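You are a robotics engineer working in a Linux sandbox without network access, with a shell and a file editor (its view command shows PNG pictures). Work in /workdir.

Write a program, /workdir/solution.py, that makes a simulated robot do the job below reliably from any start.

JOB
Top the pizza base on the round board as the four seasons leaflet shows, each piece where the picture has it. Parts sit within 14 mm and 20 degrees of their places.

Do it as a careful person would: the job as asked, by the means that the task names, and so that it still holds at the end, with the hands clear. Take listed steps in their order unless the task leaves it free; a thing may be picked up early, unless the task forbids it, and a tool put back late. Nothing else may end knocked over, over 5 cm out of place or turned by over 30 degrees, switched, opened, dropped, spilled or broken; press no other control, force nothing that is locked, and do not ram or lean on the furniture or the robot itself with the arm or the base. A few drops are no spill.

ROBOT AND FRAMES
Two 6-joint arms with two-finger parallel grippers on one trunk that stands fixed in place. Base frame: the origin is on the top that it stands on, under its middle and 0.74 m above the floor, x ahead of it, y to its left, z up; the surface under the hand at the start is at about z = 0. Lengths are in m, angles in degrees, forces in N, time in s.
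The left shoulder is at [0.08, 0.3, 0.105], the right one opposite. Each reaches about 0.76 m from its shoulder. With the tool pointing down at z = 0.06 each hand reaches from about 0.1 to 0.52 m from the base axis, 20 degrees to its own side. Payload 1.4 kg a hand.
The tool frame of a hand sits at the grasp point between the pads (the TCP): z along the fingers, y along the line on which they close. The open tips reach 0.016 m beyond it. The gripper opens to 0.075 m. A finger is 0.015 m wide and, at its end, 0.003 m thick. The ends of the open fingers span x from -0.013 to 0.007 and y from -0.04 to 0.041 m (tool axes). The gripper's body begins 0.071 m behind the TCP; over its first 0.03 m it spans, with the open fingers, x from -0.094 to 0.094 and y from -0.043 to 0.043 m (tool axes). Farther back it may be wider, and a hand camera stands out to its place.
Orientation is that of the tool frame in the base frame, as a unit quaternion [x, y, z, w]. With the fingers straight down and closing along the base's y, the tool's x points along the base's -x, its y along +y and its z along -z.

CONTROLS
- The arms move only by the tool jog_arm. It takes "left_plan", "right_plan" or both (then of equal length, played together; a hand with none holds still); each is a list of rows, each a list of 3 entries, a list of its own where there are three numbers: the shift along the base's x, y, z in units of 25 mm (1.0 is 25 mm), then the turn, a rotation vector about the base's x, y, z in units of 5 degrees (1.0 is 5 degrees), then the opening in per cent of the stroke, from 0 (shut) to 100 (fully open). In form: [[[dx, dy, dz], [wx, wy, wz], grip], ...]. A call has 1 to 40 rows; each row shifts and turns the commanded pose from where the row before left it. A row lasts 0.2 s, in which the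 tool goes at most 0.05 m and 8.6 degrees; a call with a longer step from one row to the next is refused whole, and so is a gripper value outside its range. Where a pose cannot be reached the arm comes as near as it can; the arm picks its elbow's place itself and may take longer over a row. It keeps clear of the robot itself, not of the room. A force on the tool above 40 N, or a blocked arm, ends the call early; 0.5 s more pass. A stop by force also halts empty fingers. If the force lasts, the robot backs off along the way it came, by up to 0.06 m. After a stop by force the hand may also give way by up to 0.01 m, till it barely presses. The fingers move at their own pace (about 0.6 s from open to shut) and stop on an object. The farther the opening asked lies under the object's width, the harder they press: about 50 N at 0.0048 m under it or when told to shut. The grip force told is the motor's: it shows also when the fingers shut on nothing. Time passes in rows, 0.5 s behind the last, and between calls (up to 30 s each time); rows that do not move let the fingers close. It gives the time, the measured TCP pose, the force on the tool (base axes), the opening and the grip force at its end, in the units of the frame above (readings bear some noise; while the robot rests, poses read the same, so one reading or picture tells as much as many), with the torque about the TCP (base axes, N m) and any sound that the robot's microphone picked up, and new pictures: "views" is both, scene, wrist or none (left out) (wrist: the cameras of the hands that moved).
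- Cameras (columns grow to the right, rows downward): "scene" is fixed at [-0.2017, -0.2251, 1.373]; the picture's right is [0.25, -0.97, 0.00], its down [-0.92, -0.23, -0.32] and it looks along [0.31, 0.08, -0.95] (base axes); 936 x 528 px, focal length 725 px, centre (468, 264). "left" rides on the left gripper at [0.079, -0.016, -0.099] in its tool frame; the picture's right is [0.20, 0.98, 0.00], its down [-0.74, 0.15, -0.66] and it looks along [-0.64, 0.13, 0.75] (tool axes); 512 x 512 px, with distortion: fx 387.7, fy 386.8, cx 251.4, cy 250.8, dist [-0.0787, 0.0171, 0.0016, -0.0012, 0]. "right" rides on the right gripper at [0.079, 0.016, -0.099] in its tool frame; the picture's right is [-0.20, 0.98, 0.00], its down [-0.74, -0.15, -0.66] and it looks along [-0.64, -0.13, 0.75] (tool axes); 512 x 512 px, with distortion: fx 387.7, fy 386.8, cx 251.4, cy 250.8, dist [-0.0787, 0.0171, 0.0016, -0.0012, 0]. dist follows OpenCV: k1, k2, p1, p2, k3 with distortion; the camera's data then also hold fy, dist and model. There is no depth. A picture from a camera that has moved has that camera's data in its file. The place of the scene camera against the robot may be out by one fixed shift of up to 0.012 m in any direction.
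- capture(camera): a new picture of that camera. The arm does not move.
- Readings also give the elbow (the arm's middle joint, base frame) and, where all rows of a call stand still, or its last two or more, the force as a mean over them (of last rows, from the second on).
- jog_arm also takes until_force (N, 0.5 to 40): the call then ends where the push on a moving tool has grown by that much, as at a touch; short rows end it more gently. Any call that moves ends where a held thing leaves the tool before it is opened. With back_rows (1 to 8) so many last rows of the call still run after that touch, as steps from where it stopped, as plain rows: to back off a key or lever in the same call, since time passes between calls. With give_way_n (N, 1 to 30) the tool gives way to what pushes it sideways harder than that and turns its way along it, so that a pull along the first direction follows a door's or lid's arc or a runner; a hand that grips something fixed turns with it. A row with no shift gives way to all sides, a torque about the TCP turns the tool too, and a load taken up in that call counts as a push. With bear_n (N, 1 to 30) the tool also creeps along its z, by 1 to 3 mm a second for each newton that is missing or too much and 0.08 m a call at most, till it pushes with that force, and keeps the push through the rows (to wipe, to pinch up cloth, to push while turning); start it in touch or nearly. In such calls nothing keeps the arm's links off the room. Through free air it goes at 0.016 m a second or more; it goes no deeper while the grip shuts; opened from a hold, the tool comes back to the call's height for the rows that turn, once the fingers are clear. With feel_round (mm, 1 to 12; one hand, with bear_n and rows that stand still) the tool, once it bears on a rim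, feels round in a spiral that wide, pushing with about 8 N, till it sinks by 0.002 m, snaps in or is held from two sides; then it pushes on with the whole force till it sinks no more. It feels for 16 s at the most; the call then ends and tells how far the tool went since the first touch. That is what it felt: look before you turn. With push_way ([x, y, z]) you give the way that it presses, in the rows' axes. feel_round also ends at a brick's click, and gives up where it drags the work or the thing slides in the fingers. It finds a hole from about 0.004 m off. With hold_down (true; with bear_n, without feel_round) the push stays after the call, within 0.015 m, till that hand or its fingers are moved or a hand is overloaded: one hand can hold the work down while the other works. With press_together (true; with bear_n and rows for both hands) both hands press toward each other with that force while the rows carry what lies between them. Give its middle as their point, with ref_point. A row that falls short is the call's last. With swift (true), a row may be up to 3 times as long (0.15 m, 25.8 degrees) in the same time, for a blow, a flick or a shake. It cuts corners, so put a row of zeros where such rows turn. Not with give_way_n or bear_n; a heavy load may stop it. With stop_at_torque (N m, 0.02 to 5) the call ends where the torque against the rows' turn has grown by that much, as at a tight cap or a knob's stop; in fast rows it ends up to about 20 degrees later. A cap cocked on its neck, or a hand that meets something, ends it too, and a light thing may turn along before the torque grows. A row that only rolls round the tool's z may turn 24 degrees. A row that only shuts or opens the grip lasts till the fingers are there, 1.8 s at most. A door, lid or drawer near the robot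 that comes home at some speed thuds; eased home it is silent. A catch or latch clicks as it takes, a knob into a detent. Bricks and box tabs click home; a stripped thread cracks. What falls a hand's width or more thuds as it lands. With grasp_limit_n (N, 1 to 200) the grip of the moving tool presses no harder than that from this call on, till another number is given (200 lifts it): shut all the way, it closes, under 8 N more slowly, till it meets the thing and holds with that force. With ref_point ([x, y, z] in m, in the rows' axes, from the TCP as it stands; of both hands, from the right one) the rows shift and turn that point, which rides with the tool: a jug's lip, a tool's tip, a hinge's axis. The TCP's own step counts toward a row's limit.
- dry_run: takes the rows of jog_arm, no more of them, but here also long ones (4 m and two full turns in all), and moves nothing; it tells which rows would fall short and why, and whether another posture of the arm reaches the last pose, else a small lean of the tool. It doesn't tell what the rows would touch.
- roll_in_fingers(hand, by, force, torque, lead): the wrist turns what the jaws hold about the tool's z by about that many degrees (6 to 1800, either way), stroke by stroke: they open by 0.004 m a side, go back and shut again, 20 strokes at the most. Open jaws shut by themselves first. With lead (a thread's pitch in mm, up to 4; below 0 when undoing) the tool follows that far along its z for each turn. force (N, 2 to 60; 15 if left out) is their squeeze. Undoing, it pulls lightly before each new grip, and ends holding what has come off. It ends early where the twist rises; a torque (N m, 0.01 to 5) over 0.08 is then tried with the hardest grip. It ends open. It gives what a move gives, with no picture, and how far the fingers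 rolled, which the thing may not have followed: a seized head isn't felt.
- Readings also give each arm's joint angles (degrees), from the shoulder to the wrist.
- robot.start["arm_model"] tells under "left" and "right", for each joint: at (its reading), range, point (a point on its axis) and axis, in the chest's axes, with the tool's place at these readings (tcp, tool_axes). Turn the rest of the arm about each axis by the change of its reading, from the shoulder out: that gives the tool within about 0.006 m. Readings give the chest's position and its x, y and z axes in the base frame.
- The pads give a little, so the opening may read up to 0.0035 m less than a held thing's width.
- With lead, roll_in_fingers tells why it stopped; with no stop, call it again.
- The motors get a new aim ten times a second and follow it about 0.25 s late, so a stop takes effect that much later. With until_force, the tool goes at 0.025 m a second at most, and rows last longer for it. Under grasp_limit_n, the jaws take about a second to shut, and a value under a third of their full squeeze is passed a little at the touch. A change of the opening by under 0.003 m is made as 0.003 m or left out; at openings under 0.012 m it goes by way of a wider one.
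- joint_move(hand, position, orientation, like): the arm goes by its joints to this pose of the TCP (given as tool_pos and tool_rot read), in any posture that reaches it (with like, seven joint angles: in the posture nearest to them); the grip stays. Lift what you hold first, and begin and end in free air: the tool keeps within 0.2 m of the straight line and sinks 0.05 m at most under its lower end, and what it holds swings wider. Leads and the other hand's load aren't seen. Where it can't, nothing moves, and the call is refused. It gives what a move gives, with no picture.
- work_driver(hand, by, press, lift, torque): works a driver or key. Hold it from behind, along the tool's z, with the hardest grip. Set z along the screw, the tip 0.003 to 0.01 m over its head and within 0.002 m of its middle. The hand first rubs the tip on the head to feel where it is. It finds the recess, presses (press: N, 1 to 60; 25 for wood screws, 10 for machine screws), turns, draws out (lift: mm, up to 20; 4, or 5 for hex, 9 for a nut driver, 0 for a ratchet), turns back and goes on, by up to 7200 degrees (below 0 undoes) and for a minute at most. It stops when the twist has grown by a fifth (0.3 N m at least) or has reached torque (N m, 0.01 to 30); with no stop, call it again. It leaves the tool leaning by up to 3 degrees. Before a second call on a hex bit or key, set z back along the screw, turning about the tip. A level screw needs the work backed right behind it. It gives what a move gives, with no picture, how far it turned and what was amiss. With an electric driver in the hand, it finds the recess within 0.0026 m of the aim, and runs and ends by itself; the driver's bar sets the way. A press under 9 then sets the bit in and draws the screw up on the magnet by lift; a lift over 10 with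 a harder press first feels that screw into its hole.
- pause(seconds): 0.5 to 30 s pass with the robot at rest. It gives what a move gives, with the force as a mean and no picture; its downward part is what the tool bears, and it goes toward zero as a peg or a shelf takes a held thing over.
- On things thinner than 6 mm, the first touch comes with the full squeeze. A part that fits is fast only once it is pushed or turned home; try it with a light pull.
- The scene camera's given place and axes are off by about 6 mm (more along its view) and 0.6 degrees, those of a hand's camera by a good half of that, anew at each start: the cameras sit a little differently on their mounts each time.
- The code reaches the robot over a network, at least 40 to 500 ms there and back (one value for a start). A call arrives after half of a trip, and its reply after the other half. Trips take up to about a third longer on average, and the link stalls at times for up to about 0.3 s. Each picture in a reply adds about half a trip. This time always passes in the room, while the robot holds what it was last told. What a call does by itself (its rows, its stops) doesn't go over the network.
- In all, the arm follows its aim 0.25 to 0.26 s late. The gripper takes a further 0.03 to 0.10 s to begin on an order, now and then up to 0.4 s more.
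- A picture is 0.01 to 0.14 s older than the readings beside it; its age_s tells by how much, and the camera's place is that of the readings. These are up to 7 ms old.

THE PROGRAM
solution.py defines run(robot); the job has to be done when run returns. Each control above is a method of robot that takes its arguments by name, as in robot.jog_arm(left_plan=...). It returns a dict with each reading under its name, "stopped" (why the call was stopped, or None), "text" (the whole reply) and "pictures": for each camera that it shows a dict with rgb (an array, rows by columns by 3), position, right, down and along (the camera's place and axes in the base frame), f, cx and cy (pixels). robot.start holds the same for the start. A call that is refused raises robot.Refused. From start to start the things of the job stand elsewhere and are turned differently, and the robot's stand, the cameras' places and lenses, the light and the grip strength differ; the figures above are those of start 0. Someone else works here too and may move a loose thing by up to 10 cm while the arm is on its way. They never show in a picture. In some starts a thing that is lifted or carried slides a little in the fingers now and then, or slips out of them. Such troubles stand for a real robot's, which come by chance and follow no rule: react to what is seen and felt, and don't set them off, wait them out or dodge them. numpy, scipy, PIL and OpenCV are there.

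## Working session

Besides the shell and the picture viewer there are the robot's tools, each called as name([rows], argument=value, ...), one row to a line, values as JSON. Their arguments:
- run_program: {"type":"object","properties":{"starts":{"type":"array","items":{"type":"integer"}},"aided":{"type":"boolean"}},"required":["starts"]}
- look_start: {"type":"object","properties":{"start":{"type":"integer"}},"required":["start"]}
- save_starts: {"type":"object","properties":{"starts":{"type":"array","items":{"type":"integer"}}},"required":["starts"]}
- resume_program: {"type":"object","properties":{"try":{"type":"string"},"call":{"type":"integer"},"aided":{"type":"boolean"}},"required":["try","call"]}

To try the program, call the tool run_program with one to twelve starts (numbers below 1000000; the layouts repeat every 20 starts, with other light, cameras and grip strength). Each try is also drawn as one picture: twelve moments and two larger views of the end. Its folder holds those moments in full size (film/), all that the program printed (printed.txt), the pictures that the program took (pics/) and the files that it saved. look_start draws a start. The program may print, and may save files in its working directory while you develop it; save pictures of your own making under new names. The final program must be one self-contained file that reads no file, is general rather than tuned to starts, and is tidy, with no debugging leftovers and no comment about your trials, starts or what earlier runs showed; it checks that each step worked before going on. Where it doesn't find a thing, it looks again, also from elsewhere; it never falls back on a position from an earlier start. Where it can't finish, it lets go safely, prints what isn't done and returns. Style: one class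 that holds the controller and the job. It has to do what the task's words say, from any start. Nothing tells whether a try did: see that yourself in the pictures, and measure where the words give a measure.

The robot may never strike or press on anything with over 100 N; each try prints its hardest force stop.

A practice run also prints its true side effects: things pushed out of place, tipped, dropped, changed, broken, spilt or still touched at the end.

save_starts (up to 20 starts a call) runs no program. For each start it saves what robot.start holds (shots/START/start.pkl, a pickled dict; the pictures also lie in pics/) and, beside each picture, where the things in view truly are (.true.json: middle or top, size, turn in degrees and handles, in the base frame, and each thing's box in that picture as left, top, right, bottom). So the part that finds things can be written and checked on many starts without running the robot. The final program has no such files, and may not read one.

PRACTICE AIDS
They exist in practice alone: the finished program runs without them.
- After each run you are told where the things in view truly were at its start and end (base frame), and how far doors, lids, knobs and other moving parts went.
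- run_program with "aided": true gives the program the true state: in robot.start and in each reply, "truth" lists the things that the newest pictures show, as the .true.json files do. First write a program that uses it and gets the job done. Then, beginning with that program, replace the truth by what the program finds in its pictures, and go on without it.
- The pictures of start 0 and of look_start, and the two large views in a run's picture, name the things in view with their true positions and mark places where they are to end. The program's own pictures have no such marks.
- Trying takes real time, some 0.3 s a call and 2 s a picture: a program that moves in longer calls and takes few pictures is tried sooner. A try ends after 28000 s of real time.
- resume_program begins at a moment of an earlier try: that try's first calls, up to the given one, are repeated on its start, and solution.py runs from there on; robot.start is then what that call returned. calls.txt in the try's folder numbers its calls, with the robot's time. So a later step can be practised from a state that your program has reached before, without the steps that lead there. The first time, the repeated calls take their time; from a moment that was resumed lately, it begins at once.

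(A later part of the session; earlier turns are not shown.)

```bash
cd /workdir; cat dev/core.py | sed -n 1,520p
```

```text
"""Tops a pizza base with the four seasons pattern, guided by the two hand cameras.

The arms' readings are off by millimetres and degrees, so the program first works out each arm's
errors from overlapping pictures. It then keeps a list of the pieces that it has seen and carries
one at a time, in the leaflet's order, till a piece has been seen sitting on every place.

A stance is (x, y, z, yaw, tilt) of a tool; a spot is (x, y, z, yaw) of a piece's underside.
"""
from collections import Counter
from itertools import combinations, product
from types import SimpleNamespace as Record

import cv2
import numpy as np
from scipy.optimize import least_squares, linear_sum_assignment
from scipy.spatial.transform import Rotation

# The leaflet's steps in their order: for each kind, x, y and yaw from the middle of the pizza.
TRIO = [(0.0424, 0.0424), (0.093, 0.046), (0.046, 0.093)]
QUARTET = [(0.0367, 0.0367), (0.078, 0.035), (0.035, 0.078), (0.077, 0.077)]
RECIPE = {"mozzarella": [(0.0, 0.0, 0.0)],
          "pepper": [(0.076, 0.0, 0.0), (0.0, -0.076, np.pi / 2),
                     (-0.076, 0.0, 0.0), (0.0, 0.076, np.pi / 2)],
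          "tomato": [(x, y, 0.0) for x, y in TRIO],
          "courgette": [(x, -y, 0.0) for x, y in TRIO],
          "mushroom": [(-x, y, 0.0) for x, y in TRIO],
          "olive": [(-x, -y, 0.0) for x, y in QUARTET]}
NEAR_ENOUGH, STRAIGHT_ENOUGH = 0.008, np.radians(10)

TRAY_Z, SAUCE_Z, CRUST_Z, CARRY_Z = 0.004, 0.017, 0.028, 0.052
SAUCE_RADIUS, PIZZA_RADIUS, BOARD_RADIUS = 0.128, 0.148, 0.165

HANDS = ("right", "left")
JOINTS = [0, 1, 3, 4, 5, 6]
STROKE, LEAST_STEP = 0.075, 0.0024
GRIP_FORCE, TOUCH_FORCE = 2.0, 8.0
TILTS = np.radians([0, 5, 10, 15, 20, 25])
# A finger in cross-sections from the tip back: tool z, least and greatest tool x, thickness.
FINGER = np.array([[0.016, -0.007, 0.003, 0.003], [0.000, -0.013, 0.004, 0.006],
                   [-0.012, -0.022, 0.004, 0.009], [-0.036, -0.060, 0.004, 0.018],
                   [-0.052, -0.090, 0.004, 0.024], [-0.064, -0.090, 0.004, 0.024]])
BODY = np.array([[x, y, -0.071] for x in (-0.094, 0.05, 0.094) for y in (-0.043, 0.0, 0.043)])
# The camera and the ends of the fingers' rail, which have to stay this far from the arm's own foot.
BULGES = np.array([[0.094, -0.02, -0.105], [0.094, 0.02, -0.105], [0, -0.06, -0.09], [0, 0.06, -0.09]])
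FOOT_ROOM = 0.08

# The errors of an arm, and their likely sizes.
OFFSETS, SAG, FOOT, MOUNT = (slice(first, first + 6) for first in range(0, 24, 6))
ARM_ERROR = np.r_[0.012, 0.015, 0.02, 0.04, 0.04, 0.04, [0.025] * 6,
                  0.01, 0.004, 0.005, 0.008, 0.02, 0.0, [0.003] * 3, [0.006] * 3]
# Likely size of what these leave unexplained in one picture: shift and turn of the tool.
PLAY = np.repeat([0.0005, 0.002], 3)

# Looks at the pizza: aim short of its middle, height, turn towards the arm's own side, tilt.
PIZZA_LOOKS = [(0.00, 0.10, -70, 15), (0.02, 0.08, -30, 5), (0.06, 0.16, 0, 20), (0.02, 0.08, 0, 25),
               (0.10, 0.10, 0, 28), (0.04, 0.09, 30, 0), (0.00, 0.10, 70, 15)]
# Looks beside the board: x and outward y from the pizza's middle, height, turn, tilt.
TRAY_LOOKS = [(0.00, 0.17, 0.12, 60, 20), (-0.10, 0.22, 0.12, 10, 10), (0.04, 0.25, 0.10, -10, 20),
              (0.04, 0.40, 0.11, 0, 15), (-0.03, 0.33, 0.09, -40, 5), (-0.10, 0.40, 0.14, 0, 5),
              (-0.13, 0.31, 0.09, 0, 15)]
MAP_STEP, MAP_HALF = 0.0007, 0.16
CLOSE_SIGHT, FAR_SIGHT = 0.21, 0.34


# ------------------------------------------------------------------ geometry

def rigid(shift, turn):
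    """4 x 4 transforms from shifts and rotation vectors (single or stacked)."""
    shift = np.asarray(shift, float)
    out = np.zeros(shift.shape[:-1] + (4, 4))
    out[..., :3, :3] = Rotation.from_rotvec(turn).as_matrix()
    out[..., :3, 3], out[..., 3, 3] = shift, 1.0
    return out


def apply(transform, points):
    return points @ np.swapaxes(transform[..., :3, :3], -1, -2) + transform[..., None, :3, 3]


def difference(start, end):
    """Shifts and rotation vectors, in base axes, that lead from poses to others."""
    turn = end[:, :3, :3] @ np.swapaxes(start[:, :3, :3], 1, 2)
    return np.hstack([end[:, :3, 3] - start[:, :3, 3], Rotation.from_matrix(turn).as_rotvec()])


def unit(vectors):
    return vectors / (np.linalg.norm(vectors, axis=-1, keepdims=True) + 1e-12)


def heading(angle):
    return np.stack([np.cos(angle), np.sin(angle)], -1)


def bearing(way):
    return np.arctan2(way[..., 1], way[..., 0])


def distance(one, other):
    """Distance as seen from above."""
    return np.linalg.norm(one[..., :2] - other[..., :2], axis=-1)


def wrap(angle, period=2 * np.pi):
    return (angle + period / 2) % period - period / 2


def at_height(places, z):
    return np.c_[places, np.full(len(places), z)]


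def raised(stance, height):
    return stance + np.array([0, 0, height, 0, 0])


def tool_poses(stances):
    """Poses for stances: the fingers point down and lean by tilt towards yaw."""
    turns = Rotation.from_euler("ZY", np.c_[stances[:, 3], np.pi - stances[:, 4]])
    return rigid(stances[:, :3], turns.as_rotvec())


def stance_of(pose):
    yaw = np.arctan2(-pose[0, 1], pose[1, 1])
    return np.r_[pose[:3, 3], yaw, np.arctan2(pose[:2, 2] @ heading(yaw), -pose[2, 2])]


def finger_sections(gap):
    """Corners of both fingers in the tool frame, as [finger, section, corner, xyz]."""
    return np.array([[[[x, side * (gap / 2 + out), z] for x in (back, front) for out in (0, thick)]
                      for z, back, front, thick in FINGER] for side in (-1, 1)])


def tip_points(gap):
    return np.array([[0.003, side * (gap / 2 + 0.001), 0.016] for side in (-1, 1)])


# ------------------------------------------------------------------ kinematics

def make_arm(model, chest):
    """An arm's chain of joints, with ranges that leave room for its errors, and its state."""
    limits = np.radians(model["range"])[JOINTS]
    turn = Rotation.from_matrix(np.transpose(model["tool_axes"])).as_rotvec()
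    chain = Record(axes=unit(np.array(model["axis"])[JOINTS]), points=np.array(model["point"])[JOINTS] + chest,
                   zero=np.radians(model["at"])[JOINTS], tool=rigid(np.add(model["tcp"], chest), turn))
    return Record(chain=chain, foot=chain.points[0, :2], error=np.zeros(len(ARM_ERROR)),
                  low=limits[:, 0] + 0.07, high=limits[:, 1] - [0.07, 0.07, 0.35, 0.07, 0.07, 0.07],
                  tips=None, opening=STROKE, blocked=[])


def true_chain(chain, error):
    """The chain as it stands with these errors of its foot and its joints."""
    foot = rigid(error[FOOT][:3], error[FOOT][3:])
    foot[:3, 3] += chain.points[0] - foot[:3, :3] @ chain.points[0]
    return Record(axes=chain.axes @ foot[:3, :3].T, points=apply(foot, chain.points),
                  zero=chain.zero - error[OFFSETS], tool=foot @ chain.tool)


def forward(chain, joints):
    """Tool poses and Jacobians for stacked joint angles."""
    link = np.tile(np.eye(4), (len(joints), 1, 1))
    axes, points = [], []
    for axis, point, angle in zip(chain.axes, chain.points, (joints - chain.zero).T):
        axes.append(link[:, :3, :3] @ axis)
        points.append(link[:, :3, :3] @ point + link[:, :3, 3])
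        step = rigid(np.zeros((len(angle), 3)), np.outer(angle, axis))
        step[:, :3, 3] = point - step[:, :3, :3] @ point
        link = link @ step
    poses, axes, points = link @ chain.tool, np.stack(axes, 1), np.stack(points, 1)
    speeds = np.cross(axes, poses[:, None, :3, 3] - points)
    return poses, np.concatenate([speeds, axes], 2).transpose(0, 2, 1)


def inverse(arm, poses):
    """Joint readings for stacked true tool poses, and whether each pose is reached."""
    chain, weight = true_chain(arm.chain, arm.error), np.repeat([1.0, 0.2], 3)
    joints = np.tile(np.radians([0, 25, 80, 60, 90, 0]), (len(poses), 1))
    joints[:, 0] = bearing(poses[:, :2, 3] - arm.foot) * np.sign(chain.axes[0, 2])
    for _ in range(20):
        reached, jacobian = forward(chain, joints)
        miss, jacobian = difference(reached, poses) * weight, jacobian * weight[:, None]
        if np.abs(miss).max() < 5e-5:
            break
        back = jacobian.transpose(0, 2, 1)
        step = np.linalg.solve(back @ jacobian + 1e-4 * np.eye(6), back @ miss[..., None])[..., 0]
        step /= np.maximum(1.0, np.abs(step).max(1, keepdims=True) / 0.5)
        joints = np.clip(joints + step, arm.low, arm.high)
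    return joints, np.linalg.norm(miss, axis=1) < 3e-4


def correction(chain, error, joints):
    """Transforms that turn tool poses as read, at these joint readings, into true ones."""
    read, jacobian = forward(chain, joints)
    true = forward(true_chain(chain, error), joints - error[SAG] * jacobian[:, 2])[0]
    return true @ np.linalg.inv(read)


def remount(error):
    return rigid(error[MOUNT][:3], error[MOUNT][3:])


# ------------------------------------------------------------------ pictures

def project(view, points, camera=None):
    """Pixels of points; far outside the picture for points that the lens can't see."""
    local = apply(np.linalg.inv(view.camera if camera is None else camera), points)
    x, y = np.moveaxis(local[..., :2] / np.maximum(local[..., 2:], 1e-3), -1, 0)
    k1, k2, p1, p2 = view.dist[:4]
    r2 = np.minimum(x * x + y * y, 2.0)
    gain = 1 + k1 * r2 + k2 * r2 * r2 + 2 * p1 * y + 2 * p2 * x
    bent = np.stack([x * gain + p2 * r2, y * gain + p1 * r2], -1)
    return np.where(local[..., 2:] > 1e-3, bent * np.diag(view.lens)[:2] + view.lens[:2, 2], -1e3)


def rays(view, pixels):
    flat = cv2.undistortPoints(np.reshape(pixels, (-1, 1, 2)).astype(float), view.lens, view.dist)
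    return at_height(flat[:, 0], 1.0)


def on_plane(camera, directions, z):
    """Where rays, given in the camera's axes, meet the level plane at height z."""
    ways = np.einsum("...ij,...j->...i", camera[..., :3, :3], directions)
    origin = camera[..., :3, 3]
    return origin + ways * ((z - origin[..., 2]) / np.minimum(ways[..., 2], -0.05))[..., None]


def sample(image, pixels):
    """Values of an image at stacked pixels, zero outside it."""
    grid = np.reshape(pixels, (-1, pixels.shape[-2], 2)).astype(np.float32)
    return cv2.remap(image, grid, None, cv2.INTER_LINEAR).reshape(pixels.shape[:-1] + image.shape[2:])


def smooth(image, width):
    return cv2.GaussianBlur(image, (0, 0), width)


def disc(radius):
    return cv2.getStructuringElement(cv2.MORPH_ELLIPSE, (2 * radius + 1,) * 2)


def largest_blob(mask):
    count, labels, stats, _ = cv2.connectedComponentsWithStats(mask.astype(np.uint8))
    return labels == (1 + stats[1:, 4].argmax() if count > 1 else -1)


def hue(rgb):
    """0 for red to 1 for yellow, whatever the shading."""
    return (rgb[..., 1] - rgb[..., 2]) / np.maximum(rgb[..., 0] - rgb[..., 2] + 5, 5)


def free_mask(view, margin):
    """Pixels that the gripper doesn't hide."""
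    hidden = np.zeros(view.rgb.shape[:2], np.uint8)
    for finger in project(view, finger_sections(view.gap), view.mount):
        for pair in zip(finger, finger[1:]):
            cv2.fillConvexPoly(hidden, cv2.convexHull(np.vstack(pair).astype(np.int32)), 1)
    hidden[int(0.82 * len(hidden)):] = 1
    return 1 - cv2.dilate(hidden, disc(margin))


def find_tips(views):
    """Pixels of both open fingertips: the ends of what stays dark before the sauce."""
    colour = np.max([view.rgb[..., 0] - view.rgb[..., 2] for view in views], 0)
    view, found = views[0], []
    for tip in tip_points(view.gap):
        guess, root = project(view, np.array([tip, tip - [0, 0, 0.01]]), view.mount)
        left, top = guess.astype(int) - 40
        patch = colour[top:top + 80, left:left + 80]
        dark, bright = np.percentile(patch, [8, 70])
        if bright < dark + 30:
            return None
        pixels = np.argwhere(largest_blob(patch < 0.6 * dark + 0.4 * bright))[:, ::-1] + [left, top]
        reach = pixels @ unit(guess - root)
        found.append(pixels[reach > reach.max() - 1.5].mean(0))
        if distance(found[-1], guess) > 32:
            return None
    return Record(view=view, pixels=np.array(found))


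# ------------------------------------------------------------------ the sauce

def sauce_mask(view):
    red = (view.rgb[..., 0] > 1.45 * view.rgb[..., 1]) & (view.rgb[..., 0] > 50)
    mask = (red & (hue(view.rgb) < 0.5)).astype(np.uint8) & view.free
    return cv2.morphologyEx(mask, cv2.MORPH_CLOSE, disc(2))


def ground_grid(middle, half, step):
    line = np.arange(-half, half + step / 2, step)
    x, y = np.meshgrid(middle[0] + line, middle[1] + line)
    return np.dstack([x, y, np.full_like(x, SAUCE_Z)])


def find_sauce(views, middle, half, step):
    """Middle of the disc of sauce that the views show, and how much of such a disc they show."""
    grid = ground_grid(middle, half, step)
    sauce, seen = np.zeros((2,) + grid.shape[:2], np.float32)
    for view in views:
        pixels = project(view, grid)
        steep = distance(grid, view.camera[:3, 3]) < 3.3 * view.camera[2, 3]
        sauce += sample(sauce_mask(view), pixels) * steep
        seen += sample(view.free, pixels) * steep
    vote = np.where(seen > 0, np.where(sauce > 0.3 * seen, 1, -1), 0).astype(np.float32)
    radius = distance(ground_grid((0, 0), MAP_HALF, step), np.zeros(2))
    model = np.clip((SAUCE_RADIUS - radius) / 0.01, -1, 1) * (radius < PIZZA_RADIUS)
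    fit = cv2.filter2D(vote, -1, model / np.abs(model).sum(), borderType=cv2.BORDER_CONSTANT)
    best = np.unravel_index(fit.argmax(), fit.shape)
    return grid[best][:2], fit[best]


def sauce_texture(view, middle):
    """The speckles of the sauce as seen from straight above, and where they are seen."""
    pixels = project(view, ground_grid(middle, MAP_HALF, MAP_STEP))
    seen = largest_blob(cv2.erode(sample(sauce_mask(view), pixels), disc(4))).astype(np.float32)
    tone = sample(hue(view.rgb), pixels) * seen
    return (tone - smooth(tone, 14) / (smooth(seen, 14) + 1e-6)) * seen, seen


def speckles(texture, seen, middle):
    """Features of a sauce texture: their places and their descriptors."""
    image = np.clip(128 + 600 * texture, 0, 255).astype(np.uint8)
    mask = cv2.erode((seen > 0).astype(np.uint8), disc(3))
    keys, codes = cv2.SIFT_create(contrastThreshold=0.02).detectAndCompute(image, mask)
    places = np.reshape([key.pt for key in keys], (-1, 2)) * MAP_STEP - MAP_HALF + middle
    return Record(places=places, codes=codes)


def match_speckles(one, other, tolerance):
    """Places of the speckles that two sets share, and the plane motion from one to the other."""
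    if min(len(one.places), len(other.places)) < 12:
        return None
    pairs = np.array([(best.queryIdx, best.trainIdx) for best, second in
                      cv2.BFMatcher().knnMatch(one.codes, other.codes, 2)
                      if best.distance < 0.75 * second.distance])
    if len(pairs) < 12:
        return None
    first, second = one.places[pairs[:, 0]], other.places[pairs[:, 1]]
    motion, good = cv2.estimateAffinePartial2D(first, second, ransacReprojThreshold=tolerance)
    good = good[:, 0] > 0
    if good.sum() < 12 or abs(np.hypot(*motion[:, 0]) - 1) > 0.3:
        return None
    return Record(places=(first[good], second[good]), motion=motion)


# ------------------------------------------------------------------ the pieces

def shape(foot, radius, widest, top, height, held, length=0.0):
    """A piece as a profile of (radius, height), turned about the vertical and drawn out by length.

    held is what the fingers read when they hold it lightly.
    """
    rising, falling = np.sin(np.linspace(0, np.pi / 2, 7)), np.cos(np.linspace(0, np.pi / 2, 7))
    profile = np.vstack([np.c_[foot + (radius - foot) * rising, widest * (1 - falling)],
                         np.c_[top + (radius - top) * falling, widest + (height - widest) * rising]])
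    angles, along = np.arange(32) * np.pi / 16, np.zeros(32)
    if length:
        side, end = np.linspace(-1, 1, 10), np.radians([-40, -15, -5, 5, 15, 40])
        angles = np.r_[[np.pi / 2] * 10, [-np.pi / 2] * 10, end, end + np.pi]
        along = np.r_[side, side, [1] * 6, [-1] * 6] * length / 2
    return Record(profile=profile, radius=radius, widest=widest, height=height, length=length, held=held,
                  angles=angles, along=along)


SHAPES = {"mozzarella": shape(0.008, 0.018, 0.010, 0.005, 0.025, held=0.0351),
          "pepper": shape(0.0044, 0.0066, 0.006, 0.0035, 0.012, held=0.0129, length=0.066),
          "tomato": shape(0.014, 0.016, 0.006, 0.001, 0.020, held=0.0309),
          "courgette": shape(0.015, 0.0155, 0.007, 0.015, 0.015, held=0.0308),
          "mushroom": shape(0.012, 0.0167, 0.008, 0.002, 0.018, held=0.0317),
          "olive": shape(0.005, 0.0103, 0.010, 0.001, 0.021, held=0.0200)}


def room_beside(piece, points):
    """Level distance of points from the side of a piece."""
    form, axis = SHAPES[piece.kind], heading(piece.spot[3])
    along = np.clip((points[..., :2] - piece.spot[:2]) @ axis, -form.length / 2, form.length / 2)
    return distance(points, piece.spot[:2] + along[..., None] * axis) - form.radius


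def room_between(piece, kind, spot):
    """Level distance between the sides of a piece and of another one at this spot."""
    form = SHAPES[kind]
    spine = spot[:2] + np.linspace(-0.5, 0.5, 9)[:, None] * form.length * heading(spot[3])
    return room_beside(piece, spine).min() - form.radius


def grip_stance(kind, spot, yaw, tilt):
    """Stances that put the pads at the widest part of a piece, the tips just off its support."""
    widest = SHAPES[kind].widest
    z = max(0.0025, widest - 0.006) + 0.016 * np.cos(tilt) + 0.003 * np.sin(tilt)
    ahead = (z - widest) * np.tan(tilt) + 0.002 / np.cos(tilt)
    yaw, tilt, z, ahead = np.broadcast_arrays(yaw, tilt, z, ahead)
    place = spot[:2] - heading(yaw) * ahead[..., None]
    return np.concatenate([place, np.stack([spot[2] + z, yaw, tilt], -1)], -1)


def hover_stance(kind, spot, yaw, tilt):
    return grip_stance(kind, np.r_[spot[:2], CARRY_Z], yaw, tilt)


def outline(view, form, spots):
    """Pixels and directions of the outlines that a piece would have at these spots."""
    sight = unit(spots[:, :3] + [0, 0, form.height / 2] - view.camera[:3, 3])[:, None]
    axis = at_height(heading(spots[:, 3]), 0.0)[:, None]
    across = unit(np.cross(sight, axis))
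    normal = np.cross(across, sight) * np.cos(form.angles)[:, None] + across * np.sin(form.angles)[:, None]
    level = np.linalg.norm(normal[..., :2], axis=2, keepdims=True) + 1e-9
    ring = form.profile[np.argmax(level * form.profile[:, 0] + normal[..., 2:] * form.profile[:, 1], 2)]
    points = np.concatenate([normal[..., :2] / level * ring[..., :1], ring[..., 1:]], 2)
    points += spots[:, None, :3] + axis * form.along[:, None]
    pixels = project(view, points)
    return pixels, unit(project(view, points + 0.001 * np.cross(normal, sight)) - pixels)


def edge_fields(rgb):
    """Colour edges as vectors at twice the gradient's angle, so that their sign doesn't count.

    The first field counts all clear edges alike; the second peaks where an edge is steepest.
    """
    light = smooth(rgb.mean(2), 6)[..., None] + 15
    dx, dy = (cv2.Sobel(rgb, -1, *order, scale=1 / 8) / light for order in ((1, 0), (0, 1)))
    xx, yy, xy = (dx * dx).sum(2), (dy * dy).sum(2), (dx * dy).sum(2)
    field, power = np.dstack([xx - yy, 2 * xy]), (xx + yy)[..., None] + 0.025 ** 2
    return smooth(field / power, 1.5), smooth(field / power ** 0.75, 0.7)


def outline_fit(view, field, form, spots):
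    """How well edges follow the outline at each spot, and how much of the outline is in sight."""
    pixels, way = outline(view, form, spots)
    edge, seen = sample(field, pixels), sample(view.free, pixels)
    match = edge[..., 0] * (way[..., 1] ** 2 - way[..., 0] ** 2) - 2 * edge[..., 1] * way.prod(2)
    return (match * seen).sum(1) / np.maximum(seen.sum(1), 0.6 * len(form.angles)), seen.mean(1)


def colour_mask(rgb, kind):
    """Pixels that could belong to a piece of this kind, in any light."""
    red, green, blue = np.moveaxis(rgb, 2, 0)
    if kind == "tomato":
        return (red > 1.6 * green) & (hue(rgb) < 0.3)
    if kind == "pepper":
        return (red > green) & (blue < 0.58 * green) & (hue(rgb) > 0.45)
    if kind == "courgette":
        return (red < 1.15 * green) & (blue < 0.85 * green)
    if kind == "olive":
        light = rgb.max(2)
        return (light < 0.9 * cv2.blur(light, (81, 81))) & (red > 0.8 * green) & (blue > 0.4 * red)
    return (red > 0.93 * green) & (red < 1.5 * green) & (blue > 0.55 * green) & (blue < 1.03 * red)


def spots_at(view, form, pixels, floor, field):
    """Spots of pieces whose middles show at these pixels; a long one lies along the edges there."""
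    sights = rays(view, pixels)
    z = floor(on_plane(view.camera, sights, SAUCE_Z + form.height / 2))
    middles = on_plane(view.camera, sights, z + form.height / 2)
    spots = np.c_[middles[:, :2], z, np.zeros(len(z))]
    if form.length:
        beside = pixels + heading(bearing(-sample(smooth(field, 12), pixels)) / 2)
        spots[:, 3] = bearing(on_plane(view.camera, rays(view, beside), middles[:, 2]) - middles)
    return spots[np.linalg.norm(middles - view.camera[:3, 3], axis=1) < FAR_SIGHT]


def sharpen_spot(view, field, form, spot):
    """The spot nearby at which the outline fits best."""
    span, turns = (8, [-20, 0, 20]) if form.length else (3, [0])
    along, across, yaw = (grid.reshape(-1, 1) for grid in
                          np.meshgrid(np.arange(-span, span + 1), np.arange(-3, 4), turns))
    for step in (0.0012, 0.0012, 0.0006, 0.0002):
        shifts = along * heading(spot[3]) + across * heading(spot[3] + np.pi / 2)
        spots = spot + step * np.hstack([shifts, 0 * yaw, yaw])
        spot = spots[outline_fit(view, field, form, spots)[0].argmax()]
    return spot


def find_pieces(view, floor, expected=()):
    """The pieces in a view, sure ones and doubtful ones; floor gives the support's height."""
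    clear, steep = edge_fields(view.rgb)
    found = []
    for kind, form in SHAPES.items():
        colour = colour_mask(view.rgb, kind).astype(np.float32) * view.free
        pixels = 4.0 * np.argwhere(cv2.blur(colour, (11, 11))[::4, ::4] > 0.6)[:, ::-1]
        spots = spots_at(view, form, pixels, floor, steep) if len(pixels) else []
        fits = outline_fit(view, clear, form, spots)[0] if len(spots) else np.zeros(1)
        guesses = [piece.spot for piece in expected if piece.kind == kind]
        while fits.max() > 0.28:
            guesses.append(spots[fits.argmax()])
            fits[distance(spots, guesses[-1]) < form.radius + form.length / 3] = 0
        for guess in guesses:
            spot = sharpen_spot(view, steep, form, guess)
            fit, share = (value[0] for value in outline_fit(view, clear, form, spot[None]))
            rim = outline(view, form, spot[None])[0]
            inside = rim.mean(1) + (rim - rim.mean(1)) * np.reshape([0.3, 0.7], (2, 1, 1))
            tint = sample(colour, inside).sum() / max(sample(view.free, inside).sum(), 1)
            if fit + 0.3 * tint > 0.66 and share > 0.6:
                found.append(Record(kind=kind, spot=spot, score=fit + 0.3 * tint,
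                                    sure=fit > 0.6 and share > 0.75 and tint > 0.7,
                                    range=np.linalg.norm(spot[:3] - view.camera[:3, 3])))
    distinct = []
    for piece in sorted(found, key=lambda piece: -piece.score):
        if all(room_between(other, piece.kind, piece.spot) > -0.004 for other in distinct):
            distinct.append(piece)
    return distinct


def in_plain_sight(view, piece):
    rim = outline(view, SHAPES[piece.kind], piece.spot[None])[0]
    close = np.linalg.norm(piece.spot[:3] - view.camera[:3, 3]) < CLOSE_SIGHT
    return close and sample(view.free, rim).mean() > 0.9


# ------------------------------------------------------------------ calibration

def link(views, pair, places, z):
    """Two view numbers, a ray in each to a point that both show, and that point's height."""
    out, back = (rays(views[number], project(views[number], np.array([[*place[:2], z]])))[0]
                 for number, place in zip(pair, places))
    return (*pair, out, back, z)


def sauce_links(views, middle):
    features = [speckles(*sauce_texture(view, middle), middle) for view in views]
    links = []
    for pair in combinations(range(len(views)), 2):
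        match = match_speckles(features[pair[0]], features[pair[1]], 0.006)
```

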